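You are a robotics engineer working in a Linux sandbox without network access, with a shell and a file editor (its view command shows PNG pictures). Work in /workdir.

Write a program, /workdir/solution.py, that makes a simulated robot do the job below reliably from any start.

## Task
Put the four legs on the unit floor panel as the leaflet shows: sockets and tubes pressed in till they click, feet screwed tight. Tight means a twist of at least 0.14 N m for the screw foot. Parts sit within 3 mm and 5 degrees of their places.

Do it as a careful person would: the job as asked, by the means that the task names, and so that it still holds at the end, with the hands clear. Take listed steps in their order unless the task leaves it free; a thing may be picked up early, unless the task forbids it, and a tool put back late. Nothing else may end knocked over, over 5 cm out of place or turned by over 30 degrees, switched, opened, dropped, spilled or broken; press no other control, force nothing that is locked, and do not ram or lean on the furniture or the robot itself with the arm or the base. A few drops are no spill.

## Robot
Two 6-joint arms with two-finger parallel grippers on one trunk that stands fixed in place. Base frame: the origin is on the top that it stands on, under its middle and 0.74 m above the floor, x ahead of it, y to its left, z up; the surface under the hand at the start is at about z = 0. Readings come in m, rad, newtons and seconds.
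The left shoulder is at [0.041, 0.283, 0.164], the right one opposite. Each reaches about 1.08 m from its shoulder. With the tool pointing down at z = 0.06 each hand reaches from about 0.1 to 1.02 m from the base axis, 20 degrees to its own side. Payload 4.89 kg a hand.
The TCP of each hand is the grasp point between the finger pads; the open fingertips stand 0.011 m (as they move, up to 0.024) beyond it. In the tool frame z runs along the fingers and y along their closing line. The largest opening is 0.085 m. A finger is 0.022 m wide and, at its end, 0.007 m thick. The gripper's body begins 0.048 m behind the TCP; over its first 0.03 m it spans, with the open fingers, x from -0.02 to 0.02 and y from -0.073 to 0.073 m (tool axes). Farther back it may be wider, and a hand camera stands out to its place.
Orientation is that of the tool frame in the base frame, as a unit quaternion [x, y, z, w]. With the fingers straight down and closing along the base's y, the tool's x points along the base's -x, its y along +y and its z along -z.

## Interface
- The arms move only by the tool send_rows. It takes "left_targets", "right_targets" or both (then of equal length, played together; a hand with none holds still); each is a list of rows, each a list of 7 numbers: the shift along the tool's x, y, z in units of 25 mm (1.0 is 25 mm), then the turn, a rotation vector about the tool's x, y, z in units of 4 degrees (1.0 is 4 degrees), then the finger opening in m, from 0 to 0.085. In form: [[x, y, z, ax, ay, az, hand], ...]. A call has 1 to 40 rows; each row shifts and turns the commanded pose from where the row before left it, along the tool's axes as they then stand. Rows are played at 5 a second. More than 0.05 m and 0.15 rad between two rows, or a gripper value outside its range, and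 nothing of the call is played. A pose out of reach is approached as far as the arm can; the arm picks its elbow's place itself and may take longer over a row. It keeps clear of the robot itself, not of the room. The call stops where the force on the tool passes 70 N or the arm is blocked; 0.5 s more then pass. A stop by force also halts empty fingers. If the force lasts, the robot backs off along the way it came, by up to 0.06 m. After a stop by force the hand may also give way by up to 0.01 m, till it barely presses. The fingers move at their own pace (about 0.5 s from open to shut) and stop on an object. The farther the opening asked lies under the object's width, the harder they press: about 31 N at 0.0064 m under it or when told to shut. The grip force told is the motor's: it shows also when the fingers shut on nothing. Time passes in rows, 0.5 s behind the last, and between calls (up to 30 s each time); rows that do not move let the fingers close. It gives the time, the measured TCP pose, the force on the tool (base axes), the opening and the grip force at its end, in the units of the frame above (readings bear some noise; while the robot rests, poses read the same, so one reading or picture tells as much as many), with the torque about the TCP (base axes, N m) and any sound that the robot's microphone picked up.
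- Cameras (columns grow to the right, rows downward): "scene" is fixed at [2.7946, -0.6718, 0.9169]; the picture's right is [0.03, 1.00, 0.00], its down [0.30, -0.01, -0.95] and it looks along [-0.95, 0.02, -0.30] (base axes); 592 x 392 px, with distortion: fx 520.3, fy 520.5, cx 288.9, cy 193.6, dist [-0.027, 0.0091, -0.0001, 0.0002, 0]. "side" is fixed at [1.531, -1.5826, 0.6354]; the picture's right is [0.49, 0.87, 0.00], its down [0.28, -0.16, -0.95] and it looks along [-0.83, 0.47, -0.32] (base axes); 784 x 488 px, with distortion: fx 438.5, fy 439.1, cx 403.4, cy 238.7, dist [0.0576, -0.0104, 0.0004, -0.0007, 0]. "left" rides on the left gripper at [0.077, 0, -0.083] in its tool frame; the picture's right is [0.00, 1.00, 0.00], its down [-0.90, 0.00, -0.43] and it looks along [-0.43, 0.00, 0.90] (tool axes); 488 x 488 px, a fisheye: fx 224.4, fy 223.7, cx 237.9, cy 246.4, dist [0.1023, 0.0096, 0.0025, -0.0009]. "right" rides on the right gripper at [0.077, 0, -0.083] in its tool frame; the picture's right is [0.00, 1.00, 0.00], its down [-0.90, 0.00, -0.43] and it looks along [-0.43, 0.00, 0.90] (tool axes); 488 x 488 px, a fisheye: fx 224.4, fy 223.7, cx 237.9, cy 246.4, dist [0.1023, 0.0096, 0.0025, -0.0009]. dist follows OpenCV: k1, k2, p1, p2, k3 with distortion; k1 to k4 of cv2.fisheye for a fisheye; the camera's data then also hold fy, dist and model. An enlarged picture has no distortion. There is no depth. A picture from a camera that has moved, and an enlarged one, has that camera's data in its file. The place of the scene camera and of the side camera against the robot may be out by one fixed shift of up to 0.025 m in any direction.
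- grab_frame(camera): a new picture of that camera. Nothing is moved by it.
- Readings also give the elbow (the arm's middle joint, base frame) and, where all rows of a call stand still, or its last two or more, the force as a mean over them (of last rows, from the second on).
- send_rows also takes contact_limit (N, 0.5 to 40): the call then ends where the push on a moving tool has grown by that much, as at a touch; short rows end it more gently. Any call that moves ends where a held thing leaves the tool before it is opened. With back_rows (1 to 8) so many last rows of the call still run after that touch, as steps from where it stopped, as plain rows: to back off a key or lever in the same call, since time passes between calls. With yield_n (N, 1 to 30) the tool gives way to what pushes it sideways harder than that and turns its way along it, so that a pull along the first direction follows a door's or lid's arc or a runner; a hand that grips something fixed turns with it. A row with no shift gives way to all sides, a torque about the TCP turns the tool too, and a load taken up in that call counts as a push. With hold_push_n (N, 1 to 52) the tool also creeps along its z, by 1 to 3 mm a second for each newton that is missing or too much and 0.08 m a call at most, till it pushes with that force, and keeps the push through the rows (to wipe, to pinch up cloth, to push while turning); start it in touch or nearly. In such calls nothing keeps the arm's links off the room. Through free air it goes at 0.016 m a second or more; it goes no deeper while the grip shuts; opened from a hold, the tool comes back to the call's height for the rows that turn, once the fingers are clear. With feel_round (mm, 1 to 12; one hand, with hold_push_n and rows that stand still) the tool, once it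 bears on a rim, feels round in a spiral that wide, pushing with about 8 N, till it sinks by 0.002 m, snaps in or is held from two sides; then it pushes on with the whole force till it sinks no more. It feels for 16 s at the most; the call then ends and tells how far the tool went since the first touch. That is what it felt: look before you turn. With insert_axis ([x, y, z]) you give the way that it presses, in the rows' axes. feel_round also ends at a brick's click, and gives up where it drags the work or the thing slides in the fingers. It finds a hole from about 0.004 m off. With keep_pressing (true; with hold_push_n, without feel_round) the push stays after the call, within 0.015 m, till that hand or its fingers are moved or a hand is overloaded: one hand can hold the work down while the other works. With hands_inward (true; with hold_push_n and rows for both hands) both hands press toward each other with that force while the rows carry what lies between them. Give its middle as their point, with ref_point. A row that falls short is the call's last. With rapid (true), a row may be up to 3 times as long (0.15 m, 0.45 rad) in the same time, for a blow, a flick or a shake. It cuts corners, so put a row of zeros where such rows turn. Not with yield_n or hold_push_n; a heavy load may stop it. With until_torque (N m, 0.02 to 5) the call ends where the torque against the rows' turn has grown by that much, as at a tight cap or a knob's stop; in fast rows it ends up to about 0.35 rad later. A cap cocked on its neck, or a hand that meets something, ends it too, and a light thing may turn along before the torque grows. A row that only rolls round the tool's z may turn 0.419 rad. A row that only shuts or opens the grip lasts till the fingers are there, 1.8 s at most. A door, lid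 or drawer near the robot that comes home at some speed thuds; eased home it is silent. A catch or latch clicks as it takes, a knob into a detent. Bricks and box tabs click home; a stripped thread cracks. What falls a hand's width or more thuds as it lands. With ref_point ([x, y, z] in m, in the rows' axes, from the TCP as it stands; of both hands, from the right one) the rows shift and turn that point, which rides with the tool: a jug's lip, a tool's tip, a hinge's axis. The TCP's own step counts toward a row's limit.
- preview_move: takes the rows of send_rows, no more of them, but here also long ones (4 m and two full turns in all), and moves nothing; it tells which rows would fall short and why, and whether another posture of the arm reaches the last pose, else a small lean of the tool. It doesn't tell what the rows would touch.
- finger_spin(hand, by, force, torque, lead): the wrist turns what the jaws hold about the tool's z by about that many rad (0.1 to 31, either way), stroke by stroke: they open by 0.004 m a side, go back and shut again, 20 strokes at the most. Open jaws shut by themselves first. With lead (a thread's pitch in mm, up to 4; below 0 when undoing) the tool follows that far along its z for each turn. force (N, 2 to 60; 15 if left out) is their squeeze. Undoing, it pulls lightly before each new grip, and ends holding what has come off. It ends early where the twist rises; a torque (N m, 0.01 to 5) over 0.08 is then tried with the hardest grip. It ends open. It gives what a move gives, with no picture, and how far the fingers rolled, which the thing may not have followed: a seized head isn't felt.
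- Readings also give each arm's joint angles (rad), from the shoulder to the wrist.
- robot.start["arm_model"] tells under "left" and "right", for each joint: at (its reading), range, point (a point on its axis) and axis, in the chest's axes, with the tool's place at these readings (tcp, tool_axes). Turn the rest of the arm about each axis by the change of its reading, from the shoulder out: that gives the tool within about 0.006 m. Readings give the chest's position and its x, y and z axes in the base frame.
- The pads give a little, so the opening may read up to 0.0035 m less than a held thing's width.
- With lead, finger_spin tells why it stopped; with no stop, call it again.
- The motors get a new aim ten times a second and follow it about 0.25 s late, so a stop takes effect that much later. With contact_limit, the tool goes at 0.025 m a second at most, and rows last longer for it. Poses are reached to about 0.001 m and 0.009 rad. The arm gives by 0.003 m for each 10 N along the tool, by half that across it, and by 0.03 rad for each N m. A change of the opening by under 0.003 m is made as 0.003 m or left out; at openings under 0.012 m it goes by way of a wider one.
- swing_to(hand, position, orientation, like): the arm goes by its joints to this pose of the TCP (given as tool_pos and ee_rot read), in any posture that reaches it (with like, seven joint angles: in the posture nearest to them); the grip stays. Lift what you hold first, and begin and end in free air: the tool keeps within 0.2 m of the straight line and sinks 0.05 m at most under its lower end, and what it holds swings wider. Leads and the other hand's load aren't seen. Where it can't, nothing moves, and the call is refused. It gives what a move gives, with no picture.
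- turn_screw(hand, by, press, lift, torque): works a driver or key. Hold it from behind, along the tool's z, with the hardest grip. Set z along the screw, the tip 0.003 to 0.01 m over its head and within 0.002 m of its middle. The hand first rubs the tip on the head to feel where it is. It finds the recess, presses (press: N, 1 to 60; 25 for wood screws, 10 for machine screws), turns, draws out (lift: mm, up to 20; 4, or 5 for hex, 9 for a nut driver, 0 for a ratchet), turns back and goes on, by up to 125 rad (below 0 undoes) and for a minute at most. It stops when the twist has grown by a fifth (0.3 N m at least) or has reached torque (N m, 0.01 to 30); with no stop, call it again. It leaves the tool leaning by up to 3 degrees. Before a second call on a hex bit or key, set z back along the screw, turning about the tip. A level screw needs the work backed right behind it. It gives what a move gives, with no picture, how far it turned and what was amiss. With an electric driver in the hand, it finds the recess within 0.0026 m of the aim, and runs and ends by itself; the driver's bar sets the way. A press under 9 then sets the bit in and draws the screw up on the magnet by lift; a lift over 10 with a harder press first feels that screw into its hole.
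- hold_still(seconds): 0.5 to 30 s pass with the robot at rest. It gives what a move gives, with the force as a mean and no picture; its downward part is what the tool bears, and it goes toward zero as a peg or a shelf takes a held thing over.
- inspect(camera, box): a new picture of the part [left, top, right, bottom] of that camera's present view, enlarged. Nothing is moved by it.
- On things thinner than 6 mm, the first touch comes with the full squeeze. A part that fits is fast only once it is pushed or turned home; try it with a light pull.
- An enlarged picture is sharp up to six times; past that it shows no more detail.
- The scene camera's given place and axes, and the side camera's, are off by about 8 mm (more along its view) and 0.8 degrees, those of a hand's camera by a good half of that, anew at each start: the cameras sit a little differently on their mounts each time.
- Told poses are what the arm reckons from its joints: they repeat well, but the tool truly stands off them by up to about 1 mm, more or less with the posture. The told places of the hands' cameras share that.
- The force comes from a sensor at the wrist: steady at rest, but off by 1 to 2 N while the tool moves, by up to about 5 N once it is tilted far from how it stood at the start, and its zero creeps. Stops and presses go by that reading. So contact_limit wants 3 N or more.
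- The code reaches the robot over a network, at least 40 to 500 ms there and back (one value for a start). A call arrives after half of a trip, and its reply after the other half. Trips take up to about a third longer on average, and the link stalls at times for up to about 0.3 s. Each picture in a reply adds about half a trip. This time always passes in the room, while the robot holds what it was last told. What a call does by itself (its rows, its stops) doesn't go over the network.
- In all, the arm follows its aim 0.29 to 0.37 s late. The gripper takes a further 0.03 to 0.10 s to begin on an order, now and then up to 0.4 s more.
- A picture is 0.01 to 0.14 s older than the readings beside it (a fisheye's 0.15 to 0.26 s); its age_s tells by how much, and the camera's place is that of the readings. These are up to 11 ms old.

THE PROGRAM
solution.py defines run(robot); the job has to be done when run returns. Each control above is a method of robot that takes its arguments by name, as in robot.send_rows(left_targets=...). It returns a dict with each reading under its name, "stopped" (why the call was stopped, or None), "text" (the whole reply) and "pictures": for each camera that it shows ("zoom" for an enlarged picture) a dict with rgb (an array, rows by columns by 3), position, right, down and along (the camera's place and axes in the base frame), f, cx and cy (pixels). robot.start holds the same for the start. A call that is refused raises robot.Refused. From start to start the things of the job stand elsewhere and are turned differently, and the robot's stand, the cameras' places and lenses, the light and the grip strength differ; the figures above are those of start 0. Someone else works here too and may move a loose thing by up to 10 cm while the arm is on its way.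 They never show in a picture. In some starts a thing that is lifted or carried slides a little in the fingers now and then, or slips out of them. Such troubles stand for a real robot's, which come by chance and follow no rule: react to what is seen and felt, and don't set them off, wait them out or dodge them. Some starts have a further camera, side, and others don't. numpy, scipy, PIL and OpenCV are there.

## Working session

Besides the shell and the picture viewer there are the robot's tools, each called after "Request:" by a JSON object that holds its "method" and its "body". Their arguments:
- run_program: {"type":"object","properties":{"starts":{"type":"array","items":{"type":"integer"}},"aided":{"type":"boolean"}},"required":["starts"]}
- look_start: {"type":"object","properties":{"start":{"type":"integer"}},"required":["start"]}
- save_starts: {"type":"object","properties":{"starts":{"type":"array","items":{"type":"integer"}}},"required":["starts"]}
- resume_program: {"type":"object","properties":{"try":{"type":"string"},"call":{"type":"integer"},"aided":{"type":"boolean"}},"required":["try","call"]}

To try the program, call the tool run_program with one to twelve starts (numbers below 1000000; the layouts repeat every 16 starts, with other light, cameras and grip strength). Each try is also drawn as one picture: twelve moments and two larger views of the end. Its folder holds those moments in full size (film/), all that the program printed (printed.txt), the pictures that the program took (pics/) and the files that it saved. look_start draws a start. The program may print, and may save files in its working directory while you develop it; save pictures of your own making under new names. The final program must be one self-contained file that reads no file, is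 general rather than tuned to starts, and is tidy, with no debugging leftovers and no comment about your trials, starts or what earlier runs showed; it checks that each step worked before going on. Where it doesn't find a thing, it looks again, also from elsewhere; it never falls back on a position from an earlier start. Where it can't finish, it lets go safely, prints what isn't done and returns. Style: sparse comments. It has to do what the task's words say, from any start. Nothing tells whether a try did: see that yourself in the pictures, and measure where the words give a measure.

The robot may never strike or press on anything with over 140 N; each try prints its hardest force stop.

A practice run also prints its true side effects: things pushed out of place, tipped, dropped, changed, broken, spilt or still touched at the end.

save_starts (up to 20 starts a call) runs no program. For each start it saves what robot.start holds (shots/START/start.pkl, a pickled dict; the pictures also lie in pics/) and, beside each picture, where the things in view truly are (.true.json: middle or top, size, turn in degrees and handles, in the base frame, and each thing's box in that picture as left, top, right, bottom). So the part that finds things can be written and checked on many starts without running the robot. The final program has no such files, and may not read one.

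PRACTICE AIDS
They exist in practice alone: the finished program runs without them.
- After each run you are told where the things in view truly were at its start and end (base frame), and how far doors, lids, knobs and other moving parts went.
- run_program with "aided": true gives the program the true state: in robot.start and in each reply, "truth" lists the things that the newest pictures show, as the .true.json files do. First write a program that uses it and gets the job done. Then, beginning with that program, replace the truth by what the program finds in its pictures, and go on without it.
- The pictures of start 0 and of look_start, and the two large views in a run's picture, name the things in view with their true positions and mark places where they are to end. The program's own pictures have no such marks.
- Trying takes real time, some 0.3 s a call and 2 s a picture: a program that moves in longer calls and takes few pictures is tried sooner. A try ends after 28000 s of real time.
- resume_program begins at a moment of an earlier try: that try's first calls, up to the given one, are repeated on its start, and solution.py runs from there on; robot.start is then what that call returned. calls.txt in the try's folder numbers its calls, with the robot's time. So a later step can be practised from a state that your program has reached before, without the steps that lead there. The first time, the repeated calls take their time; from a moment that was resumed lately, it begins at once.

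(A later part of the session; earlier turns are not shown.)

```bash
cd /workdir; cat src/a_geometry.py src/b_things.py src/c_vision.py
```

```text
"""Fits the four legs (socket, tube, screw foot) to the unit floor panel.

A tool pose is [x, y, z, yaw, pitch, roll]; with all angles zero the fingers point down and
the hand's camera is on the robot's side of them.
"""
import itertools
from dataclasses import dataclass, replace

import cv2
import numpy as np
from scipy import ndimage
from scipy.spatial.distance import cdist
from scipy.spatial.transform import Rotation

UP = np.array([0.0, 0.0, 1.0])
FLAT = np.array([1.0, 1.0, 0.0])


def unit(v):
    return v / (np.linalg.norm(v, axis=-1, keepdims=True) + 1e-12)


def dot(a, b):
    return np.sum(a * b, axis=-1)


def heading(angle):
    return np.stack([np.cos(angle), np.sin(angle), np.zeros_like(angle)], -1)


def turned(vectors, angle):
    return Rotation.from_rotvec(angle * UP).apply(vectors)


def wrapped(angle):
    return (angle + np.pi) % (2 * np.pi) - np.pi


def tool_axes(pose):
    return Rotation.from_euler("ZYX", np.asarray(pose)[..., 3:] * [1, -1, 1]).as_matrix() * [-1, 1, -1]


def shifted(pose, by):
    return pose + np.r_[by, 0, 0, 0]


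def balls(points, radius):
    return np.c_[np.reshape(points, (-1, 3)), np.full(np.size(points) // 3, radius)]


def swollen(body, by):
    return body + [0, 0, 0, by]


@dataclass(eq=False)
class Frame:
    origin: np.ndarray
    axes: np.ndarray

    @property
    def pose(self):
        return np.r_[self.origin, Rotation.from_matrix(self.axes * [-1, 1, -1]).as_euler("ZYX") * [1, -1, 1]]

    def placed(self, points):
        return self.origin + points @ self.axes.T

    def local(self, points):
        return (points - self.origin) @ self.axes

    def carrying(self, other):
        """A thing given in this frame, as it stands outside."""
        return replace(other, origin=self.placed(other.origin), axes=self.axes @ other.axes)

    def seeing(self, other):
        return replace(other, origin=self.local(other.origin), axes=self.axes.T @ other.axes)

    def nudged(self, shift, turn=(0, 0, 0)):
        return replace(self, origin=self.origin + shift, axes=Rotation.from_rotvec(turn).as_matrix() @ self.axes)


# ---------------------------------------------------------------- the arms' shape

MIRROR = {"right": np.array([1.0, 1.0, 1.0]), "left": np.array([1.0, -1.0, 1.0])}
SHOULDER = np.array([0.06, -0.42, 0.164])
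UPPER_ARM, FOREARM, WRIST_ASIDE, WRIST_AHEAD, HAND = 0.425, 0.392, 0.134, 0.1, 0.242
JOINTS_FROM = np.array([-2.8, -1.5, 0.2, -1.0, 0.3, -2.95])
JOINTS_TO = np.array([2.8, 1.7, 2.7, 4.6, 2.8, 2.95])
MAST = balls(np.linspace([0.01, 0, 0.0], [-0.16, 0, 0.77], 40), 0.03)
PEDESTAL = {hand: balls(np.linspace(SHOULDER * FLAT, SHOULDER, 6) * m, 0.068) for hand, m in MIRROR.items()}
WIDE_OPEN = 0.085


def joint_angles(hand, poses):
    """Elbow-up joint angles of tool poses; NaN where the arm doesn't reach."""
    poses = np.atleast_2d(poses)
    axes = tool_axes(poses)
    x, z = axes[:, :, 0] * MIRROR[hand], axes[:, :, 2] * MIRROR[hand]
    wrist = poses[:, :3] * MIRROR[hand] - HAND * z - SHOULDER
    radius = np.hypot(wrist[:, 0], wrist[:, 1])
    with np.errstate(invalid="ignore", divide="ignore"):
        pan = wrapped(np.arctan2(wrist[:, 1], wrist[:, 0]) - np.arcsin(WRIST_ASIDE / radius))
        ahead, aside = heading(pan), heading(pan + np.pi / 2)
        link = unit(np.cross(z, aside))
        out, high = dot(wrist - WRIST_AHEAD * link, ahead), dot(wrist - WRIST_AHEAD * link, UP)
        elbow = np.arccos((out**2 + high**2 - UPPER_ARM**2 - FOREARM**2) / (2 * UPPER_ARM * FOREARM))
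        lift = np.arctan2(out, high) - np.arctan2(FOREARM * np.sin(elbow), UPPER_ARM + FOREARM * np.cos(elbow))
        bend = lift + elbow - np.arctan2(-link[:, 2], dot(link, ahead))
        spin = np.arctan2(-dot(x, np.cross(z, link)), -dot(x, link))
        q = np.stack([pan, lift, elbow, bend, np.arccos(dot(z, aside)), spin], 1)
    q[~np.all((q > JOINTS_FROM) & (q < JOINTS_TO), 1) | (radius < WRIST_ASIDE + 0.015)] = np.nan
    return q


def skeleton(hand, q):
    """The links (two ends and a radius each), the TCP and the tool's axes at joint angles."""
    q = np.atleast_2d(q)
    aside = heading(q[:, 0] + np.pi / 2)

    def way(angle):
        return np.sin(angle)[:, None] * heading(q[:, 0]) + np.cos(angle)[:, None] * UP

    shoulder = SHOULDER + 0 * aside
    elbow = shoulder + UPPER_ARM * way(q[:, 1])
    end = elbow + FOREARM * way(q[:, 1] + q[:, 2])
    link = way(q[:, 1] + q[:, 2] - q[:, 3] + np.pi / 2)
    wrist = end + WRIST_ASIDE * aside + WRIST_AHEAD * link
    z = np.cross(aside, link) * np.sin(q[:, 4:5]) + aside * np.cos(q[:, 4:5])
    x = -link * np.cos(q[:, 5:]) - np.cross(z, link) * np.sin(q[:, 5:])
    links = [(shoulder + 0.04 * aside, shoulder + 0.16 * aside, 0.06, 5),
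             (shoulder + 0.138 * aside, elbow + 0.138 * aside, 0.052, 16),
             (elbow + 0.01 * aside, elbow + 0.147 * aside, 0.058, 5),
             (elbow, end, 0.04, 14),
             (end - 0.013 * aside, end + WRIST_ASIDE * aside, 0.042, 6),
             (wrist - 0.11 * link, wrist, 0.042, 5),
             (wrist - 0.02 * z, wrist + 0.135 * z, 0.043, 7)]
    m = MIRROR[hand]
    return ([(a * m, b * m, r, n) for a, b, r, n in links], (wrist + HAND * z) * m,
            np.stack([x * m, np.cross(z * m, x * m), z * m], -1))


def fingertip(opening):
    return 0.023 - 0.002 * (opening / 0.04) ** 2.3


def gripper_balls(opening):
    """Fingers, linkage and camera in the tool's frame."""
    pad, tip = opening / 2 + 0.005, fingertip(opening) - 0.006
    side = np.vstack([balls([[x, pad, z] for x in (-0.006, 0.006) for z in np.linspace(tip, tip - 0.03, 5)], 0.006),
                      balls([[x, pad + 0.008, tip - 0.042] for x in (-0.007, 0.007)], 0.012),
                      balls([[0, 0.7 * pad + 0.022, -0.055], [0, 0.4 * pad + 0.035, -0.08], [0, 0.02, -0.068]], 0.02)])
    return np.vstack([side, side * [1, -1, 1, 1], [[0.08, 0, -0.098, 0.026], [0.05, 0, -0.12, 0.025]]])


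def arm_balls(hand, q, carried):
    """The arm and what rides on its tool as balls: one array of [x, y, z, radius] for each q."""
    links, tcp, axes = skeleton(hand, q)
    centres = [np.linspace(a, b, n, axis=1) for a, b, _, n in links]
    centres.append(tcp[:, None] + np.einsum("nij,kj->nki", axes, carried[:, :3]))
    radii = np.concatenate([np.full(n, r) for _, _, r, n in links] + [carried[:, 3]])
    return np.dstack([np.concatenate(centres, 1), np.tile(radii, (len(tcp), 1))])


def gaps(bodies, obstacles):
    """The narrowest gap between each body and the obstacles."""
    return np.array([(cdist(b[:, :3], obstacles[:, :3]) - obstacles[:, 3] - b[:, 3:]).min() for b in bodies])


# ---------------------------------------------------------------- the things on the bench
# In its own frame, each gives its outline (points, tangents, ways to the brighter side) and
# samples (points inside it, points around it); balls() is its bulk where it stands.

RED, BLUE = 0, 2


@dataclass(frozen=True)
class Kind:
    """A part's shape and heights; lengths along it count from the end that goes in."""
    name: str
    profile: tuple   # cylinders: radius, from, to
    width: float     # between the fingers
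    held_from: float  # how far down it the fingers go
    sunk: float      # how much of it the parts board hides
    stored: float    # height of its lower end on the parts board
    mouth: float     # height of the rim that it enters
    home: float      # height of its lower end when fitted


SOCKET = Kind("socket", ((0.006, 0, 0.012), (0.029, 0.012, 0.015), (0.021, 0.015, 0.042)),
              width=0.042, held_from=0.021, sunk=0.012, stored=0.011, mouth=0.018, home=0.006)
TUBE = Kind("tube", ((0.016, 0, 0.1),),
            width=0.032, held_from=0.052, sunk=0, stored=0.009, mouth=0.048, home=0.024)
FOOT = Kind("foot", ((0.011, 0, 0.032), (0.0265, 0.032, 0.048)),
            width=0.054, held_from=0.036, sunk=0.032, stored=0.013, mouth=0.124, home=0.092)
KINDS = (SOCKET, TUBE, FOOT)


def ring(count):
    return heading(np.arange(count) * 2 * np.pi / count)


def grid(*axes):
    return np.array(list(itertools.product(*axes)))


def border(corners, spacing):
    points, tangents = [], []
    for a, b in zip(corners, np.roll(corners, -1, 0)):
        points.append(np.linspace(a, b, int(np.linalg.norm(b - a) / spacing))[1:-1])
        tangents.append(np.tile(unit(b - a), (len(points[-1]), 1)))
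    return np.vstack(points), np.vstack(tangents), corners.mean(0) - np.vstack(points)


class Panel(Frame):
    channel = BLUE
    half, top, bore = np.array([0.132, 0.141, 0]), 0.018 * UP, 0.007
    square = np.array([[1, 1, 0], [-1, 1, 0], [-1, -1, 0], [1, -1, 0]])
    holes = square * [0.09, 0.095, 0] + top

    def outline(self, eye):
        out = np.tile(ring(16), (4, 1))
        rims = np.repeat(self.holes, 16, 0) + self.bore * out, np.cross(UP, out), out
        return map(np.vstack, zip(border(self.square * self.half + self.top, 0.008), rims))

    def samples(self):
        spread = np.linspace(-0.92, 0.92, 9)
        around = border(self.square * (self.half + 0.014) + self.top, 0.02)[0]
        return grid(spread, spread, [0]) * self.half + self.top, np.vstack([around] + 3 * [self.holes])


class Stand(Frame):
    """The leaflet, or a sign like it: a leaning sheet with two ribs behind it."""
    channel = BLUE
    corners = np.array([[-0.211, -0.096, 0.004], [0.211, -0.096, 0.004], [0.211, 0.056, 0.265], [-0.211, 0.056, 0.265]])

    def sheet(self, along, up):
        return self.corners[0] + grid(along, up) @ (self.corners[[1, 3]] - self.corners[0])

    def outline(self, eye):
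        return border(self.corners, 0.012)

    def samples(self):
        around = [self.sheet([-0.06, 1.06], np.linspace(0.15, 1, 6)), self.sheet(np.linspace(0, 1, 9), [1.08])]
        return self.sheet(np.linspace(0.03, 0.97, 9), np.linspace(0.15, 0.95, 6)), np.vstack(around)

    def balls(self):
        ribs = [np.linspace([x, 0.096, 0], [x, 0.056, 0.26], 12) for x in (-0.14, 0.14)]
        return balls(self.placed(np.vstack([self.sheet(np.linspace(0, 1, 22), np.linspace(0, 1, 14)), *ribs])), 0.004)


@dataclass(eq=False)
class Part(Frame):
    kind: Kind
    sunk: float = 0.0
    fallen: bool = False
    channel = RED

    @property
    def profile(self):
        return [cylinder for cylinder in self.kind.profile if cylinder[2] > self.sunk]

    @property
    def length(self):
        return self.kind.profile[-1][2]

    @property
    def middle(self):
        return self.placed(self.length / 2 * UP)

    def covers(self, eye, points):
        """Which lines from the eye through the points meet the part; all in its own frame."""
        rays = points - eye
        nearest = -dot(eye * FLAT, rays) / (dot(rays * FLAT, rays) + 1e-12)
        met = np.zeros(nearest.shape, bool)
        for radius, low, high in self.profile:
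            ends = np.sort([(z - eye[2]) / (rays[..., 2] + 1e-12) for z in (low, high)], 0)
            met |= np.linalg.norm((eye + np.clip(nearest, *ends)[..., None] * rays) * FLAT, axis=-1) < radius
        return met

    def outline(self, eye):
        pieces = []
        for radius, low, high in self.profile:
            out = ring(int(2000 * radius))
            pieces += [(radius * out + z * UP, np.cross(UP, out), radius * out + (z - (low + high) / 2) * UP)
                       for z in (low, high)]
            heights = np.arange(low + 0.002, high, 0.003)[:, None] * UP
            if np.hypot(*eye[:2]) > radius:
                aside = np.arctan2(eye[1], eye[0]) + np.arccos(radius / np.hypot(*eye[:2])) * np.array([-1, 1])
                pieces += [(radius * side + heights, UP + 0 * heights, side + 0 * heights) for side in heading(aside)]
        points, tangents, out = map(np.vstack, zip(*pieces))
        across = unit(np.cross(points - eye, tangents))
        free = ~self.covers(eye, points + 0.0003 * across * np.sign(dot(across, out))[:, None])
        return points[free], tangents[free], out[free]

    def samples(self):
        hoops = [(radius, z) for radius, low, high in self.profile
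                 for z in np.linspace(low, high, int((high - low) / 0.025) + 3)[1:-1]]
        widest = max(hoops)[0]
        around = [((radius + widest) / 2 + 0.009, z) for radius, z in hoops]
        around += [(hoops[0][0] / 2, self.sunk - 0.012), (hoops[-1][0] / 2, self.length + 0.012)]
        return (np.vstack([(radius - 0.004) * ring(8) + z * UP for radius, z in hoops]),
                np.vstack([radius * ring(8) + z * UP for radius, z in around]))

    def balls(self):
        hoops = [(radius - 0.006) * ring(int(400 * radius)) + z * UP for radius, low, high in self.profile
                 for z in np.linspace(max(low + 0.006, high - 0.1), high - 0.006, int((high - low) / 0.02) + 1)]
        return balls(self.placed(np.vstack(hoops)), 0.006)


def level(cls, yaw):
    return cls(np.zeros(3), Rotation.from_rotvec(yaw * UP).as_matrix())


def upright(kind, point, height):
    return Part(point * FLAT + height * UP, np.eye(3), kind, kind.sunk)


# ---------------------------------------------------------------- seeing

class View:
    """A picture of a hand's camera; mount is how far that camera sits off its told place, in tool axes."""

    def __init__(self, picture, tool, mount, blockers):
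        self.rgb = picture["rgb"].astype(np.float32)
        self.focal = np.array([picture["f"], picture.get("fy", picture["f"])])
        self.centre = np.array([picture["cx"], picture["cy"]])
        self.lens = picture["dist"] if picture.get("model") == "fisheye" else None
        self.told = Frame(np.array(picture["position"]), np.array([picture[k] for k in ("right", "down", "along")]).T)
        self.tool, self.mount = tool, mount
        self.depth = np.full(self.rgb.shape[:2], 9, np.float32)
        if self.lens is not None:
            rows, columns = np.indices(self.depth.shape)
            self.depth[np.hypot(columns - self.centre[0], rows - self.centre[1]) > 1.2 * self.focal[0]] = 0
            self.depth[rows > self.centre[1] + 0.53 * self.focal[1]] = 0
        self.block(blockers)
        self.light = np.median(self.rgb[self.depth > 1], 0)

    @property
    def camera(self):
        return self.told.nudged(self.tool @ self.mount[:3], self.tool @ self.mount[3:])

    def pixels(self, points):
        x, y, z = np.moveaxis(self.camera.local(points), -1, 0)
        off = np.hypot(x, y) + 1e-9
        angle = np.arctan2(off, z)
        if self.lens is None:
            out = np.tan(np.minimum(angle, 1.5))
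        else:
            out = angle * np.polyval([*self.lens[::-1], 1], np.minimum(angle, 1.5) ** 2)
        return np.stack([x, y], -1) * (out / off)[..., None] * self.focal + self.centre

    def block(self, blockers):
        """Notes what the given balls hide; the gripper's hide what is before them, too."""
        eye = self.camera.origin
        away = np.linalg.norm(blockers[:, :3] - eye, axis=1)
        ahead = (away > 1.2 * blockers[:, 3]) & (self.camera.local(blockers[:, :3])[:, 2] > 0)
        for ball, distance in zip(blockers[ahead], away[ahead]):
            rim = ball[:3] + ball[3] * ring(12)[:, :2] @ np.linalg.svd([ball[:3] - eye])[2][1:] / np.sqrt(1 - (ball[3] / distance) ** 2)
            shape = cv2.fillConvexPoly(np.zeros(self.depth.shape, np.uint8), self.pixels(rim).round().astype(np.int32), 1)
            np.minimum(self.depth, distance * (distance > 0.14), out=self.depth, where=shape > 0)

    def sample(self, image, points):
        """The image's values at rows of points, and which of those are in sight."""
        where = self.pixels(points).astype(np.float32)
        seen = cv2.remap(self.depth, where, None, cv2.INTER_NEAREST) > np.linalg.norm(points - self.camera.origin, axis=-1)
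        return cv2.remap(image, where, None, cv2.INTER_LINEAR), seen

    def whiteness(self):
        smooth = cv2.GaussianBlur(self.rgb, (0, 0), 1) + 5
        tint = np.log(smooth[..., BLUE] / smooth[..., RED])
        wood = np.percentile(tint[self.depth > 1], 30)
        return np.clip((tint - wood) / 0.12 - 1, 0, 1) * np.clip(smooth[..., BLUE] / min(self.light[BLUE], 110) / 0.3 - 3, 0, 1)

    def darkness(self):
        return np.clip((0.78 - self.rgb[..., RED] / self.light[RED]) / 0.25, 0, 1)

    def edges(self, thing, reach, others=()):
        """Seeks the thing's outline within reach (pixels) of where it should be.

        Gives the outline's points, the pixels that a metre's shift moves them by, and how far off the
        picture's edge lies there (NaN where there is none).
        """
        eye = self.camera.origin
        points, tangents, brighter = thing.outline(thing.local(eye))
        points, tangents, brighter = thing.placed(points), tangents @ thing.axes.T, brighter @ thing.axes.T
        across = unit(np.cross(points - eye, tangents))
        across *= np.sign(dot(across, brighter))[:, None]
        pixel = np.linalg.norm(points - eye, axis=1, keepdims=True) / self.focal[0]
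        offsets = np.arange(-reach - 2, reach + 2.1, 0.5)
        values, seen = self.sample(self.rgb[..., thing.channel], points[:, None] + offsets[:, None] * (pixel * across)[:, None])
        free = seen[:, np.abs(offsets) < 3].all(1)
        for other in others:
            for side in -3, 3:
                free &= ~other.covers(other.local(eye), other.local(points + side * pixel * across))
        slope = ndimage.gaussian_filter1d(values, 1.2, axis=1, order=1)
        lit = np.maximum(values, 0.38 * self.light[thing.channel])
        contrast = (lit[:, 8:] - lit[:, :-8]) / (lit[:, 8:] + lit[:, :-8])
        before, at, after = slope[:, 3:-5], slope[:, 4:-4], slope[:, 5:-3]
        peak = (at > before) & (at >= after) & (contrast > 0.09) & seen[:, 8:] & seen[:, :-8]
        best = np.arange(len(points)), np.argmax(peak * contrast * (1 - 0.5 * np.abs(offsets[4:-4]) / reach), 1)
        misses = offsets[4:-4] + 0.25 * (before - after) / np.minimum(before - 2 * at + after, -1e-6)
        return points[free], (across / pixel)[free], np.where(peak, misses, np.nan)[best][free]


def solved(slopes, misses, amounts, scale):
    """A robust least-squares step for amounts that are expected to be about 1 at most."""
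    found = ~np.isnan(misses)
    slopes, misses, step = slopes[found], misses[found], np.zeros(len(amounts))
    for _ in range(6):
        weighted = slopes.T / (1 + ((misses - slopes @ step) / scale) ** 2) ** 2
        step = np.linalg.solve(weighted @ slopes + np.eye(len(step)), weighted @ misses - amounts)
    return step


def twists(points, normals, centre):
    return np.c_[normals, np.cross(points - centre, normals)]


def fitted(thing, views, freedom, reaches, others=(), slack=1.0):
    """Moves the thing onto its outline in the views, by the twists that are freedom's columns.

    Gives the thing and the share of its outline that shows within slack pixels (NaN if out of sight).
    """
    amounts = np.zeros(freedom.shape[1])
    for reach in reaches:
        now = thing.nudged(*np.split(freedom @ amounts, 2))
        points, normals, misses = map(np.concatenate, zip(*(view.edges(now, reach, others) for view in views)))
        slopes = twists(points, normals, now.origin) @ freedom
        step = solved(slopes, misses, amounts, max(slack, reach / 2))
        amounts += step
    share = np.mean(np.abs(misses - slopes @ step) < slack) if len(misses) > 15 else np.nan
    return thing.nudged(*np.split(freedom @ amounts, 2)), share


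ON_THE_LEVEL = np.diag([0.02, 0.02, 0, 0, 0, 0.1])[:, [0, 1, 5]]
SIDEWAYS = np.diag([0.01, 0.01, 0, 0, 0, 0])[:, :2]
ANY_WAY = np.diag([0.01, 0.01, 0.01, 0.3, 0.3, 0.3])


def calibrate(views, panel):
    """Corrects the mount that the views share, from the panel's outline in them; gives the panel."""
    spread, amounts = np.repeat([0.005, 0.008], 3), np.zeros(9)
    for reach in 14, 10, 6, 4, 3, 2, 2:
        slopes, misses = [], []
        for view in views:
            points, normals, off = view.edges(panel.nudged(*np.split(ON_THE_LEVEL @ amounts[6:], 2)), reach)
            by_mount = twists(points, normals, view.camera.origin) @ np.kron(np.eye(2), view.tool) * -spread
            slopes.append(np.c_[by_mount, twists(points, normals, panel.origin) @ ON_THE_LEVEL])
            misses.append(off)
        amounts += solved(np.vstack(slopes), np.concatenate(misses), amounts, reach / 2)
        views[0].mount[:] = spread * amounts[:6]
    return panel.nudged(*np.split(ON_THE_LEVEL @ amounts[6:], 2))


CELL = np.array([0.005, 0.005, 0.01])
BENCH = np.stack(np.meshgrid(np.arange(-0.4, 1.15, CELL[0]), np.arange(-0.9, 0.9, CELL[1]), [0.0], indexing="ij"), -1)[:, :, 0]


class Hull:
    """How far the views agree that the room over the bench is white, or dark."""

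    def __init__(self, views, look):
        self.images, self.layers = [(view, look(view)) for view in views], {}

    def shifted(self, i, j, k):
        if k not in self.layers:
            values, seen = map(np.array, zip(*(view.sample(image, BENCH + k * CELL[2] * UP) for view, image in self.images)))
            agreed = ((values * seen).sum(0) + 0.25) / (seen.sum(0) + 0.5)
            self.layers[k] = np.pad(agreed.astype(np.float32) ** 2, 60, constant_values=0.25)
        return self.layers[k][60 + i:i - 60, 60 + j:j - 60]

    def search(self, shapes, apart, count):
        """Moves the best of the shapes, which stand at the origin, to each of the likeliest places."""
        best, which = np.full(BENCH.shape[:2], -1.0), np.zeros(BENCH.shape[:2], int)
        for n, shape in enumerate(shapes):
            inside, outside = ((shape.placed(points) / CELL).round().astype(int) for points in shape.samples())
            inside, outside = (sum(self.shifted(*cell) for cell in cells) / len(cells) for cells in (inside, outside))
            which[inside - outside > best] = n
            best = np.maximum(best, inside - outside)
        for _ in range(count):
            cell = np.unravel_index(best.argmax(), best.shape)
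            yield shapes[which[cell]].nudged(BENCH[cell])
            best[np.linalg.norm(BENCH - BENCH[cell], axis=-1) < apart] = -1
```

```bash
cd /workdir; cat src/d_arm.py src/e_route.py src/f_bench.py
```

```text
# ---------------------------------------------------------------- moving an arm

class Trouble(Exception):
    """A step didn't go as planned."""


def steps(tcp, axes):
    """Shifts and turns from each pose to the next, in the tool's axes."""
    shift = np.einsum("nji,nj->ni", axes[:-1], np.diff(tcp, axis=0))
    return shift, Rotation.from_matrix(axes[:-1].transpose(0, 2, 1) @ axes[1:]).as_rotvec()


def sampled(hand, curve, stride):
    """Joint angles along curve(t), t from 0 to 1, one for each row of a call."""
    rough = curve(np.linspace(0, 1, 13)[:, None])
    if np.isnan(rough).any():
        return rough
    shift, turn = steps(*skeleton(hand, rough)[1:])
    rows = 12 * max(np.linalg.norm(shift, axis=1).max() / stride, np.linalg.norm(turn, axis=1).max() / 0.12)
    return curve(np.linspace(0, 1, int(rows) + 2)[:, None])


def arc(hand, start, goal, stride=0.035):
    return sampled(hand, lambda t: start + t * (goal - start), stride)


def line(hand, start, goal, stride=0.025):
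    change = goal - start
    pan, *_, spin = np.nan_to_num(np.diff(joint_angles(hand, [start, goal]), axis=0)[0])
    yaw = (pan - spin) * MIRROR[hand][1]
    change[3] = yaw + wrapped(change[3] - yaw)
    return sampled(hand, lambda t: joint_angles(hand, start + t * change), stride)


class Arm:
    def __init__(self, robot, hand):
        self.robot, self.hand = robot, hand
        self.opening = WIDE_OPEN
        self.held = None
        self.mount = np.zeros(6)
        self.clicks = 0
        self.read(robot.start)

    def read(self, reply):
        hand = self.hand
        self.tool = Frame(np.array(reply[hand + "_tool_pos"]), Rotation.from_quat(reply[hand + "_ee_rot"]).as_matrix())
        self.joints = np.delete(reply[hand + "_joint angles"], 2)
        self.width = reply[hand + "_gripper_width"]
        self.twist = reply[hand + "_ft_torque"][2]
        self.text, self.stopped = reply["text"], reply["stopped"]
        self.clicks += "snap" in self.text

    def carried(self):
        if self.held is None:
            return gripper_balls(self.opening)
        return np.vstack([gripper_balls(self.held.kind.width), self.held.balls()])

    def balls(self):
        return arm_balls(self.hand, self.joints, gripper_balls(self.width))[0]

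    def send(self, rows, **options):
        rows = [[*map(float, row), self.opening] for row in rows]
        self.read(self.robot.send_rows(**{self.hand + "_targets": rows}, **options))
        if self.held and self.width < self.held.kind.width - 0.008:
            name, self.held = self.held.kind.name, None
            raise Trouble(f"the {name} has left the {self.hand} hand")
        if (self.stopped and not options) or "out of reach" in self.text or "leant on" in self.text:
            raise Trouble(f"the {self.hand} arm didn't get there: {self.stopped or self.text.splitlines()[-1]}")

    def follow(self, path, **options):
        if np.isnan(path).any():
            raise Trouble(f"out of the {self.hand} arm's reach")
        for first in range(1, len(path), 40):
            _, tcp, axes = skeleton(self.hand, path[first:first + 40])
            shift, turn = steps(np.vstack([self.tool.origin, tcp]), np.concatenate([[self.tool.axes], axes]))
            self.send(np.c_[shift / 0.025, np.degrees(turn) / 4], **options)
            if self.stopped:
                break

    def move(self, goal, stride=0.025, **options):
        self.follow(line(self.hand, self.tool.pose, goal.pose, stride), **options)

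    def wait(self, rows=1, **options):
        self.send(np.zeros((rows, 6)), **options)

    def fingers(self, opening):
        self.opening = opening
        self.wait(2)

    def roll(self, angle, step, **options):
        rows = int(np.ceil(abs(angle) / step))
        self.send([[0, 0, 0, 0, 0, np.degrees(angle / rows) / 4]] * rows, **options)

    def stand_up(self):
        """Lifts the hand and draws the upper arm back, elbow up, without turning the shoulder."""
        pan, lift, elbow, _, _, spin = self.joints
        if np.abs(joint_angles(self.hand, self.tool.pose) - self.joints).max() < 0.1:
            lift = min(lift, -0.2)
            self.move(self.tool.nudged(max(0.4 - self.tool.origin[2], 0) * UP))
            self.follow(arc(self.hand, self.joints, np.array([pan, lift, 1.2 - lift, 1.2, np.pi / 2, spin])))
            return
        for lift, elbow in (-0.7, 0.9), (-0.7, 1.6):
            goal = np.array([pan, lift, elbow, lift + elbow, np.pi / 2, spin])
            for q in np.linspace(self.joints, goal, 4)[1:]:
                _, tcp, axes = skeleton(self.hand, q)
                self.read(self.robot.swing_to(hand=self.hand, position=tcp[0].tolist(), like=np.insert(q, 2, 0).tolist(),
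                                              orientation=Rotation.from_matrix(axes[0]).as_quat().tolist()))


def aimed(hand, wrist, target):
    """Joint angles that keep the wrist where it is and point the fingers at the target."""
    way = unit(target - wrist)
    yaw, pitch = np.arctan2(way[1], way[0]), np.arccos(-way[2])
    tcp = wrist + HAND * way
    q = joint_angles(hand, [[*tcp, yaw, pitch, 0], [*tcp, yaw + np.pi, -pitch, 0]])
    return q[np.argmin(np.nan_to_num(np.abs(q[:, 5]), nan=9))]


# ---------------------------------------------------------------- finding a free way

def clearance(hand, q, carried, obstacles):
    """The narrowest gap to the obstacles and the bench at each q; -1 where out of reach."""
    q = np.atleast_2d(q)
    out = np.full(len(q), -1.0)
    reached = ~np.isnan(q[:, 0])
    if reached.any():
        bodies = arm_balls(hand, q[reached], carried)
        floor = np.where(bodies[..., 3] > 0.015, 0.02, -0.01)   # only fingers and parts go down among the boards
        out[reached] = np.minimum(gaps(bodies, obstacles), (bodies[..., 2] - bodies[..., 3] - floor).min(1))
    return out


def raised(hand, pose, height):
    """The pose lifted to a height, and drawn in as far as the reach asks."""
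    inward = unit((SHOULDER * MIRROR[hand] - pose[:3]) * FLAT)
    poses = np.array([shifted(pose, max(height - pose[2], 0) * UP + by * inward) for by in np.arange(0, 0.3, 0.02)])
    return poses[np.argmax(~np.isnan(joint_angles(hand, poses)[:, 0]))]


def route(hand, start, goal, carried, obstacles, loaded=False):
    """The lowest free way between two poses, as a list of joint paths, or None."""
    stride = 0.02 if loaded else 0.035
    ends = clearance(hand, joint_angles(hand, [start, goal]), carried, obstacles)
    margin = min(0.02, ends.min() - 0.003)

    def ways():
        yield [line(hand, start, goal, stride)]
        for height in max(start[2], goal[2]) + np.array([0, 0.02, 0.04, 0.07, 0.11, 0.16, 0.22, 0.3]):
            a, b = raised(hand, start, height), raised(hand, goal, height)
            qa, qb = joint_angles(hand, [a, b])
            up, down = line(hand, start, a, stride), line(hand, b, goal, stride)
            yield [up, line(hand, a, b, stride), down]
            yield [up, arc(hand, qa, qb, stride), down]
        folded = [np.array([q[0], -0.6, 1.8, 1.2, np.pi / 2, q[5]]) for q in (qa, qb)]
        yield [up] + [arc(hand, p, q, stride) for p, q in itertools.pairwise([qa, *folded, qb])] + [down]

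    if ends.min() < -0.5:
        return None
    for legs in ways():
        path = np.vstack(legs)
        if np.abs(np.diff(path, axis=0)).max() < 0.6 and clearance(hand, path, carried, obstacles).min() > margin:
            return [leg for leg in legs if np.ptp(leg, axis=0).max() > 1e-4]
    return None


# ---------------------------------------------------------------- knowing where things are

PARKS = np.array([[0.33, -0.68, 0.45], [0.22, -0.24, 0.55]])
FIRST_SIGHTS = np.array([[0.15, -0.3, 0], [0.15, 0.15, 0], [0.6, 0.15, 0], [0.65, -0.35, 0]])
ALL_ROUND = (-2.4, -0.8, 0.8, 2.4)


def resting(kind):
    """Ways in which a fallen part may stand or lie on the bench, the panel or a board."""
    poses = []
    for tilt in np.radians([0, 28, 62, 90, 106, 180]):
        for way in ring(12 if 0 < tilt < 3 else 1):
            lowest = min(z * np.cos(tilt) - radius * np.sin(tilt) for radius, *ends in kind.profile for z in ends)
            part = Part(np.zeros(3), Rotation.from_rotvec(tilt * way).as_matrix(), kind)
            poses += [part.nudged((floor - lowest) * UP - part.middle * FLAT) for floor in (0, 0.018, 0.04)]
    return poses


class Bench:
    """The arms, and what their cameras have shown."""

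    def __init__(self, robot):
        self.robot = robot
        self.arms = [Arm(robot, hand) for hand in ("left", "right")]
        self.panel, self.stands, self.loose = None, [], []
        self.legs = [[], [], [], []]

    def other(self, arm):
        return self.arms[arm is self.arms[0]]

    def hole(self, index):
        return self.panel.placed(Panel.holes[index])

    def parts(self):
        return self.loose + [upright(kind, self.hole(n), kind.home) for n, leg in enumerate(self.legs) for kind in leg]

    def missing(self, kind):
        return 4 - sum(part.kind is kind for part in self.parts() + [arm.held for arm in self.arms if arm.held])

    def obstacles(self, arm, but=None):
        things = [thing.balls() for thing in self.stands + self.parts() if thing is not but]
        return np.vstack([MAST, PEDESTAL[self.other(arm).hand], *things])

    def travel(self, arm, goal):
        """Takes a free way to the goal; tells whether there is one."""
        obstacles = np.vstack([self.obstacles(arm), self.other(arm).balls()])
        if clearance(arm.hand, joint_angles(arm.hand, goal.pose), arm.carried(), obstacles)[0] < 0.004:
            return False
        legs = route(arm.hand, arm.tool.pose, goal.pose, arm.carried(), obstacles, loaded=bool(arm.held))
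        for leg in legs or []:
            arm.follow(leg)
        return legs is not None

    def park(self, arm):
        for place in PARKS * MIRROR[arm.hand]:
            if np.linalg.norm(arm.tool.origin - place) < 0.01 or self.travel(arm, Frame(place, tool_axes(np.zeros(6)))):
                arm.parked = arm.balls()
                return

    def look(self, arm):
        arm.wait()
        picture = self.robot.grab_frame(camera=arm.hand)["pictures"][arm.hand]
        blockers = [MAST, *PEDESTAL.values(), swollen(arm.balls(), 0.002), self.other(arm).balls()]
        return View(picture, arm.tool.axes, arm.mount, np.vstack(blockers))

    def look_round(self, arm, point, height, spins=ALL_ROUND):
        """Views from above the point, or as near as the arm gets, with the wrist at each of the spins."""
        self.park(self.other(arm))
        inward = unit((SHOULDER * MIRROR[arm.hand] - point) * FLAT)
        obstacles = np.vstack([self.obstacles(arm), self.other(arm).balls()])
        for back, up in sorted(grid([0, 0.05, 0.1, 0.2], [0, 0.05, 0.11, 0.17, 0.23]), key=sum):
            q = joint_angles(arm.hand, np.r_[point * FLAT + back * inward + (height + up) * UP, 0, 0, 0])
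            stops = [np.r_[q[0, :5], spin] for spin in spins]
            if clearance(arm.hand, np.linspace(stops[0], stops[-1], 12), arm.carried(), obstacles).min() < 0.012:
                continue
            _, tcp, axes = skeleton(arm.hand, stops[0])
            if self.travel(arm, Frame(tcp[0], axes[0])):
                views = [self.look(arm)]
                for stop in stops[1:]:
                    arm.follow(arc(arm.hand, arm.joints, stop))
                    views.append(self.look(arm))
                return views
        return []

    def first_look(self, arm):
        """Views all over the bench, by the wrist alone, since nothing is known yet to steer round."""
        home, wrist, views = arm.joints, arm.tool.placed(-HAND * UP), []
        for target in FIRST_SIGHTS * MIRROR[arm.hand]:
            q = aimed(arm.hand, wrist, target)
            if not np.isnan(q).any():
                arm.follow(arc(arm.hand, arm.joints, q))
                views.append(self.look(arm))
        arm.follow(arc(arm.hand, arm.joints, home))
        return views

    def find_stands(self, views, slack=2):
        """Keeps the stands that are in place or out of sight, and adds the ones that show elsewhere."""
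        self.stands = [stand for stand in self.stands if not fitted(stand, views, ON_THE_LEVEL / 20, [4], slack=3)[1] < 0.4]
        shapes = [level(Stand, yaw) for yaw in np.radians(np.arange(0, 360, 3))]
        for guess in Hull(views, View.whiteness).search(shapes, 0.1, 14):
            stand, share = fitted(guess, views, ON_THE_LEVEL, (10, 6, 4), slack=slack)
            if share > 0.62 and all(np.linalg.norm(stand.origin - known.origin) > 0.15 for known in self.stands):
                self.stands.append(stand)
        for view in views:
            for stand in self.stands:
                view.block(swollen(stand.balls(), 0.01))

    def find_panel(self, views, slack=1.5):
        """Looks for the panel where it was, then everywhere; tells whether it has been seen."""
        def guesses():
            if self.panel:
                yield self.panel
            yaw = np.arctan2(*self.panel.axes[1::-1, 0]) if self.panel else 0
            shapes = [level(Panel, yaw + turn) for turn in np.radians(np.arange(-90, 90, 3))]
            yield from Hull(views, View.whiteness).search(shapes, 0.03, 3)

        for guess in guesses():
            legs = [upright(kind, guess.placed(hole), kind.home) for hole, leg in zip(Panel.holes, self.legs) for kind in leg]
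            panel, share = fitted(guess, views, ON_THE_LEVEL, (10, 6, 4, 3, 2), legs + self.loose + self.in_hand(), slack)
            if share > 0.62:
                self.panel = panel
                return True
        return False

    def in_hand(self):
        return [arm.tool.carrying(arm.held) for arm in self.arms if arm.held]

    def refit(self, part, views, reaches=(6, 4, 3, 2)):
        others = [other for other in self.parts() if other is not part and np.linalg.norm(other.middle - part.middle) < 0.3]
        return fitted(part, views, ANY_WAY if part.fallen else SIDEWAYS, reaches, others)

    def find_parts(self, views, fallen):
        """Forgets the loose parts that are seen to be gone, and looks for all that are missing."""
        self.loose = [part for part in self.loose if not self.refit(part, views, (3, 2))[1] < 0.5]
        hull = Hull(views, View.darkness)
        for anyhow in (False, True)[:1 + fallen]:
            finds = []
            for kind in filter(self.missing, KINDS):
                shapes = resting(kind) if anyhow else [upright(kind, np.zeros(3), kind.stored)]
                for guess in hull.search(shapes, 0.025, 24):
                    if self.is_free(guess):
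                        finds.append(self.refit(replace(guess, fallen=anyhow), views))
            for part, _ in sorted((find for find in finds if find[1] > 0.66), key=lambda find: -find[1]):
                if self.missing(part.kind) and self.is_free(part):
                    self.loose.append(part)

    def is_free(self, part):
        """Whether a part could be there: before the robot, and not inside something else."""
        bulk = np.vstack([MAST, *PEDESTAL.values(), *(stand.balls() for stand in self.stands)])
        apart = all(np.linalg.norm(part.middle - other.middle) > 0.03 for other in self.parts())
        return part.middle[0] > 0.1 and apart and gaps([balls(part.middle, 0.01)], bulk)[0] > 0

    def survey(self, places, fallen=True):
        """Looks round the places in turn, till the panel and every part are accounted for."""
        views, seen = [], False
        along, across = self.panel.axes.T[:2]
        around = [self.panel.origin + step for step in (0 * along, 0.35 * along, -0.35 * along, 0.2 * across, -0.2 * across)]
        for place in [*places, *around]:
            for arm in sorted(self.arms, key=lambda arm: np.linalg.norm(arm.tool.origin - place) - bool(arm.held)):
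                fresh = self.look_round(arm, place, 0.24)
                if fresh:
                    views += fresh
                    self.find_stands(fresh)
                    seen = self.find_panel(views) or seen
                    self.find_parts(views, fallen)
                    break
            if seen and not any(map(self.missing, KINDS)):
                return

    def calibrate(self, arm, far_views):
        """Learns how the arm's camera sits, from views round the panel, and gives those."""
        for _ in range(3):
            views = self.look_round(arm, self.panel.origin, 0.19)
            views += self.look_round(arm, self.panel.origin, 0.32, (1.6, 0, -1.6))
            arm.mount[:] = 0
            if views and self.find_panel(views[-3:], slack=6):
                panel = calibrate(views + far_views, self.panel)
                if min(fitted(panel, [view], ON_THE_LEVEL / 50, [3], slack=2)[1] for view in views) > 0.75:
                    self.panel = panel
                    return views
        raise Trouble(f"the {arm.hand} camera gets no good view of the panel")

    def explore(self):
        for arm in self.arms:
            arm.stand_up()
        for _ in range(3):
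            far = [self.first_look(arm) for arm in self.arms]
            self.find_stands(far[0] + far[1], slack=3)
            if self.find_panel(far[0] + far[1], slack=4):
                break
        else:
            raise Trouble("the panel is nowhere to be seen")
        views = sum((self.calibrate(arm, own) for arm, own in zip(self.arms[::-1], far[::-1])), far[0] + far[1])
        self.stands = []
        self.find_stands(views)
        self.find_parts(views, fallen=False)
        if any(map(self.missing, KINDS)):
            self.survey([])
```

```bash
cd /workdir; cat src/g_plan.py src/h_job.py
```

```text
# ---------------------------------------------------------------- choosing hand and grip

SPINS = np.radians(np.arange(0, 360, 15))
LEANS = np.radians([0, 15, 25, 35, 45])
ROOM = 0.022        # the fingers open so much wider than a part
STAND_OFF = 0.07    # a part is aimed from so far above its hole
LOOK_FROM = 0.1     # and looked at from so far before it is taken
CARRY = 0.07        # the height of its lowest point on the way
TCP = Frame(np.zeros(3), np.eye(3))


def grip(kind, lean):
    """The tool in a part's frame."""
    axes = tool_axes([0, 0, 0, 0, lean, 0])
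    pad = (kind.held_from + 0.008 * np.cos(lean) + 0.011 * abs(np.sin(lean))) * UP
    return Frame(pad - (fingertip(kind.width) - 0.008) * axes[:, 2], axes)


def spun(part, angle):
    return part.nudged(0, angle * part.axes[:, 2])


def backed(tool, by):
    return tool.nudged(-by * tool.axes[:, 2])


def lift(part):
    return max(CARRY - part.balls()[:, 2].min(), 0.03) * UP


def effort(arm, choices, width, obstacles):
    """For each choice (a list of tool frames) a cost for how tight it is, and the wrist's spin."""
    q = joint_angles(arm.hand, [tool.pose for choice in choices for tool in choice])
    room = clearance(arm.hand, q, gripper_balls(width + ROOM), obstacles).reshape(len(choices), -1).min(1)
    spin = np.nan_to_num(q[::len(choices[0]), 5])
    return np.where(room > 0.008, 30 * np.maximum(0.025 - room, 0) + 0.05 * spin**2, np.inf), spin


@dataclass
class Plan:
    cost: float
    arm: Arm = None
    part: Part = None
    spin: float = 0.0
    lean: float = 0.0
    hole: int = 0


class Planner(Bench):
    def surroundings(self, arm, but=None):
        return np.vstack([self.obstacles(arm, but), self.other(arm).parked])

    def taking(self, arm, part, lean):
        tools = [spun(part, spin).carrying(grip(part.kind, lean)) for spin in SPINS]
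        choices = [[tool, backed(tool, 0.04), backed(tool, LOOK_FROM), tool.nudged(lift(part))] for tool in tools]
        return effort(arm, choices, part.kind.width, self.surroundings(arm, but=part))

    def putting(self, arm, kind, hole, held_by):
        tools = [spun(upright(kind, self.hole(hole), kind.home), spin).carrying(held_by) for spin in SPINS]
        choices = [[tool, backed(tool, STAND_OFF), tool.nudged((kind.mouth - kind.home + STAND_OFF) * UP)] for tool in tools]
        return effort(arm, choices, kind.width, self.surroundings(arm))

    def open_holes(self, kind):
        return [n for n, leg in enumerate(self.legs) if len(leg) == KINDS.index(kind)]

    def plans(self, kind, leans):
        """One plan for each loose part of a kind, each to a hole of its own, with as little lean as will do."""
        parts, holes = [part for part in self.loose if part.kind is kind], self.open_holes(kind)
        best = {(part, hole): Plan(np.inf) for part in parts for hole in holes}
        for size in leans:
            for arm, lean in itertools.product(self.arms, {-size, size}):
                puts = {hole: self.putting(arm, kind, hole, grip(kind, lean)) for hole in holes}
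                extra = 3 * size + 0.3 * (lean > 0) + 0.3 * (arm is not self.working)
                for part in parts:
                    take, take_spin = self.taking(arm, part, lean)
                    for hole, (put, put_spin) in puts.items():
                        costs = take + (put + 0.05 * np.abs(take_spin[:, None] - put_spin)).min(1) + extra
                        costs += 2 * np.sum((part.middle - self.hole(hole))[:2] ** 2)
                        if costs.min() < best[part, hole].cost:
                            best[part, hole] = Plan(costs.min(), arm, part, SPINS[costs.argmin()], lean, hole)
            matches = ([best[pair] for pair in zip(parts, order)] for order in itertools.permutations(holes, len(parts)))
            plans = min(matches, key=lambda plans: sum(min(plan.cost, 100) for plan in plans))
            if all(plan.arm for plan in plans):
                break
        return plans


# ---------------------------------------------------------------- the job

TIGHT = 0.2


class Job(Planner):
    working = None

    def use(self, arm):
        self.park(self.other(arm))
        self.working = arm

    def go(self, arm, goal):
        if not self.travel(arm, goal):
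            raise Trouble(f"no free way for the {arm.hand} arm")

    def pick(self, plan):
        arm, part = plan.arm, plan.part
        self.use(arm)
        self.focus = part.middle
        arm.opening = part.kind.width + ROOM
        for _ in range(3):
            self.go(arm, backed(spun(part, plan.spin).carrying(grip(part.kind, plan.lean)), LOOK_FROM))
            seen, share = self.refit(part, [self.look(arm)], (10, 7, 5, 3, 2))
            if not share > 0.55:
                raise Trouble(f"the {part.kind.name} isn't where it was")
            moved = np.linalg.norm(seen.middle - part.middle)
            part.origin, part.axes = seen.origin, seen.axes
            if moved < 0.005:
                break
        tool = spun(part, plan.spin).carrying(grip(part.kind, plan.lean))
        arm.move(backed(tool, LOOK_FROM - 0.02))
        arm.move(tool, stride=0.005, contact_limit=6)
        if arm.stopped:
            raise Trouble(f"the fingers met something on their way to the {part.kind.name}")
        arm.fingers(0)
        if abs(arm.width - part.kind.width) > 0.005:
            raise Trouble(f"the fingers didn't close on the {part.kind.name}")
        self.loose.remove(part)
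        arm.held = arm.tool.seeing(Part(part.origin, part.axes, part.kind))
        arm.held.origin[1] = 0
        arm.move(arm.tool.nudged(lift(part)), stride=0.012)

    def aim(self, arm, hole):
        """From above the hole: corrects how the part sits in the fingers, and gives the hole's place."""
        view = self.look(arm)
        if not self.find_panel([view]):
            raise Trouble("the panel isn't where it was")
        target = self.hole(hole)
        return target

    def insert(self, arm, hole):
        kind = arm.held.kind
        costs, spins = self.putting(arm, kind, hole, arm.held.seeing(TCP))
        spin = SPINS[np.argmin(costs + 0.05 * np.abs(spins - arm.joints[5]))]
        self.focus = self.hole(hole)

        def at(point, height):
            return spun(upright(kind, point, height), spin).carrying(arm.held.seeing(TCP))

        def entered():
            return arm.tool.placed(arm.held.origin)[2] < kind.mouth - 0.006

        self.go(arm, at(self.hole(hole), kind.mouth + STAND_OFF))
        for attempt in range(4):
            target = self.aim(arm, hole)
            arm.move(at(target, kind.mouth + 0.03))
            arm.move(at(target, kind.mouth + 0.008), stride=0.012)
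            arm.move(at(target, kind.home - 0.003), stride=0.002, contact_limit=5)
            down = (-UP @ arm.tool.axes).tolist()
            if attempt and not entered():
                arm.wait(5, hold_push_n=8, feel_round=4, insert_axis=down)
            if entered() and (kind is FOOT or self.press(arm, down)):
                break
            print(f"the {kind.name} didn't go in; aiming again")
            arm.move(at(target, kind.mouth + STAND_OFF), stride=0.012)
        else:
            raise Trouble(f"the {kind.name} doesn't go in")
        self.legs[hole].append(kind)
        self.let_go(arm)

    def press(self, arm, down):
        clicks = arm.clicks
        for push in 24, 32:
            arm.wait(8, hold_push_n=push, insert_axis=down)
            if arm.clicks > clicks:
                return True
        return False

    def let_go(self, arm):
        arm.held = None
        arm.fingers(min(arm.width + ROOM, WIDE_OPEN))
        arm.move(backed(arm.tool, STAND_OFF))

    def screw(self, hole):
        """Turns a foot down stroke by stroke, till its twist says that it is tight."""
        self.focus = self.hole(hole)
        for arm in sorted(self.arms, key=lambda arm: arm is not self.working):
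            costs, spins = self.putting(arm, FOOT, hole, grip(FOOT, 0))
            if np.isfinite(costs).mean() > 0.85:
                break
        else:
            raise Trouble("no hand can turn the foot")
        self.use(arm)
        sense = MIRROR[arm.hand][1]
        spin = SPINS[np.argmin(np.where(np.isfinite(costs), spins * sense, 9))]

        def at(height):
            return spun(upright(FOOT, self.hole(hole), height), spin).carrying(grip(FOOT, 0))

        arm.opening = FOOT.width + ROOM
        self.go(arm, at(FOOT.mouth + 0.04))
        if not self.find_panel([self.look(arm)]):
            raise Trouble("the panel isn't where it was")
        arm.move(at(FOOT.mouth + 0.01))
        arm.move(at(FOOT.home + 0.012), stride=0.005, contact_limit=6)
        if arm.stopped:
            raise Trouble("the fingers met something on their way to the foot")
        for _ in range(7):
            if self.stroke(arm, sense):
                self.tight.add(hole)
                return self.let_go(arm)
            arm.fingers(FOOT.width + 0.012)
            arm.roll(-2.8 - arm.joints[5] * sense, 0.35)
        raise Trouble("the foot doesn't come tight")

    def stroke(self, arm, sense):
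        def twist():
            readings = []
            for _ in range(2):
                arm.wait()
                readings.append(arm.twist)
            return np.mean(readings)

        zero = twist()
        arm.fingers(0)
        if abs(arm.width - FOOT.width) > 0.005:
            raise Trouble("the fingers didn't close on the foot")
        while True:
            left, now = 2.9 - arm.joints[5] * sense, twist() - zero
            if now > TIGHT:
                return True
            if now > 0.06 and left > 0.04:
                arm.roll(0.04, 0.04)
            elif left > 0.8:
                arm.roll(min(left - 0.5, 5.2), 0.135, hold_push_n=4, until_torque=0.08)
            else:
                return False

    def fit(self, kind):
        holder = next((arm for arm in self.arms if arm.held), None)
        if not holder:
            plans = [plan for plan in self.plans(kind, LEANS) if plan.arm]
            if not plans:
                raise Trouble(f"no {kind.name} is within reach")
            self.plan = min(plans, key=lambda plan: plan.cost)
            self.pick(self.plan)
        self.insert(self.plan.arm, self.plan.hole)

    def recover(self):
        arm = self.working
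        if not arm.held:
            arm.fingers(min(arm.width + ROOM, WIDE_OPEN))
        where = arm.tool.origin
        if where[2] < 0.2:
            arm.move(arm.tool.nudged(0.06 * UP), stride=0.012)
        self.survey([where, self.focus])

    def work(self):
        self.tight = set()
        self.explore()
        for arm in self.arms:
            self.park(arm)
        setbacks = 0
        while len(self.tight) < 4:
            try:
                slack = [n for n, leg in enumerate(self.legs) if FOOT in leg and n not in self.tight]
                if slack:
                    self.screw(slack[0])
                else:
                    self.fit(KINDS[min(map(len, self.legs))])
            except Trouble as trouble:
                print(trouble)
                setbacks += 1
                if setbacks > 3:
                    raise
                self.recover()


def run(robot):
    job = Job(robot)
    try:
        job.work()
        print("done")
    except Trouble as trouble:
        print("not done:", trouble)
```

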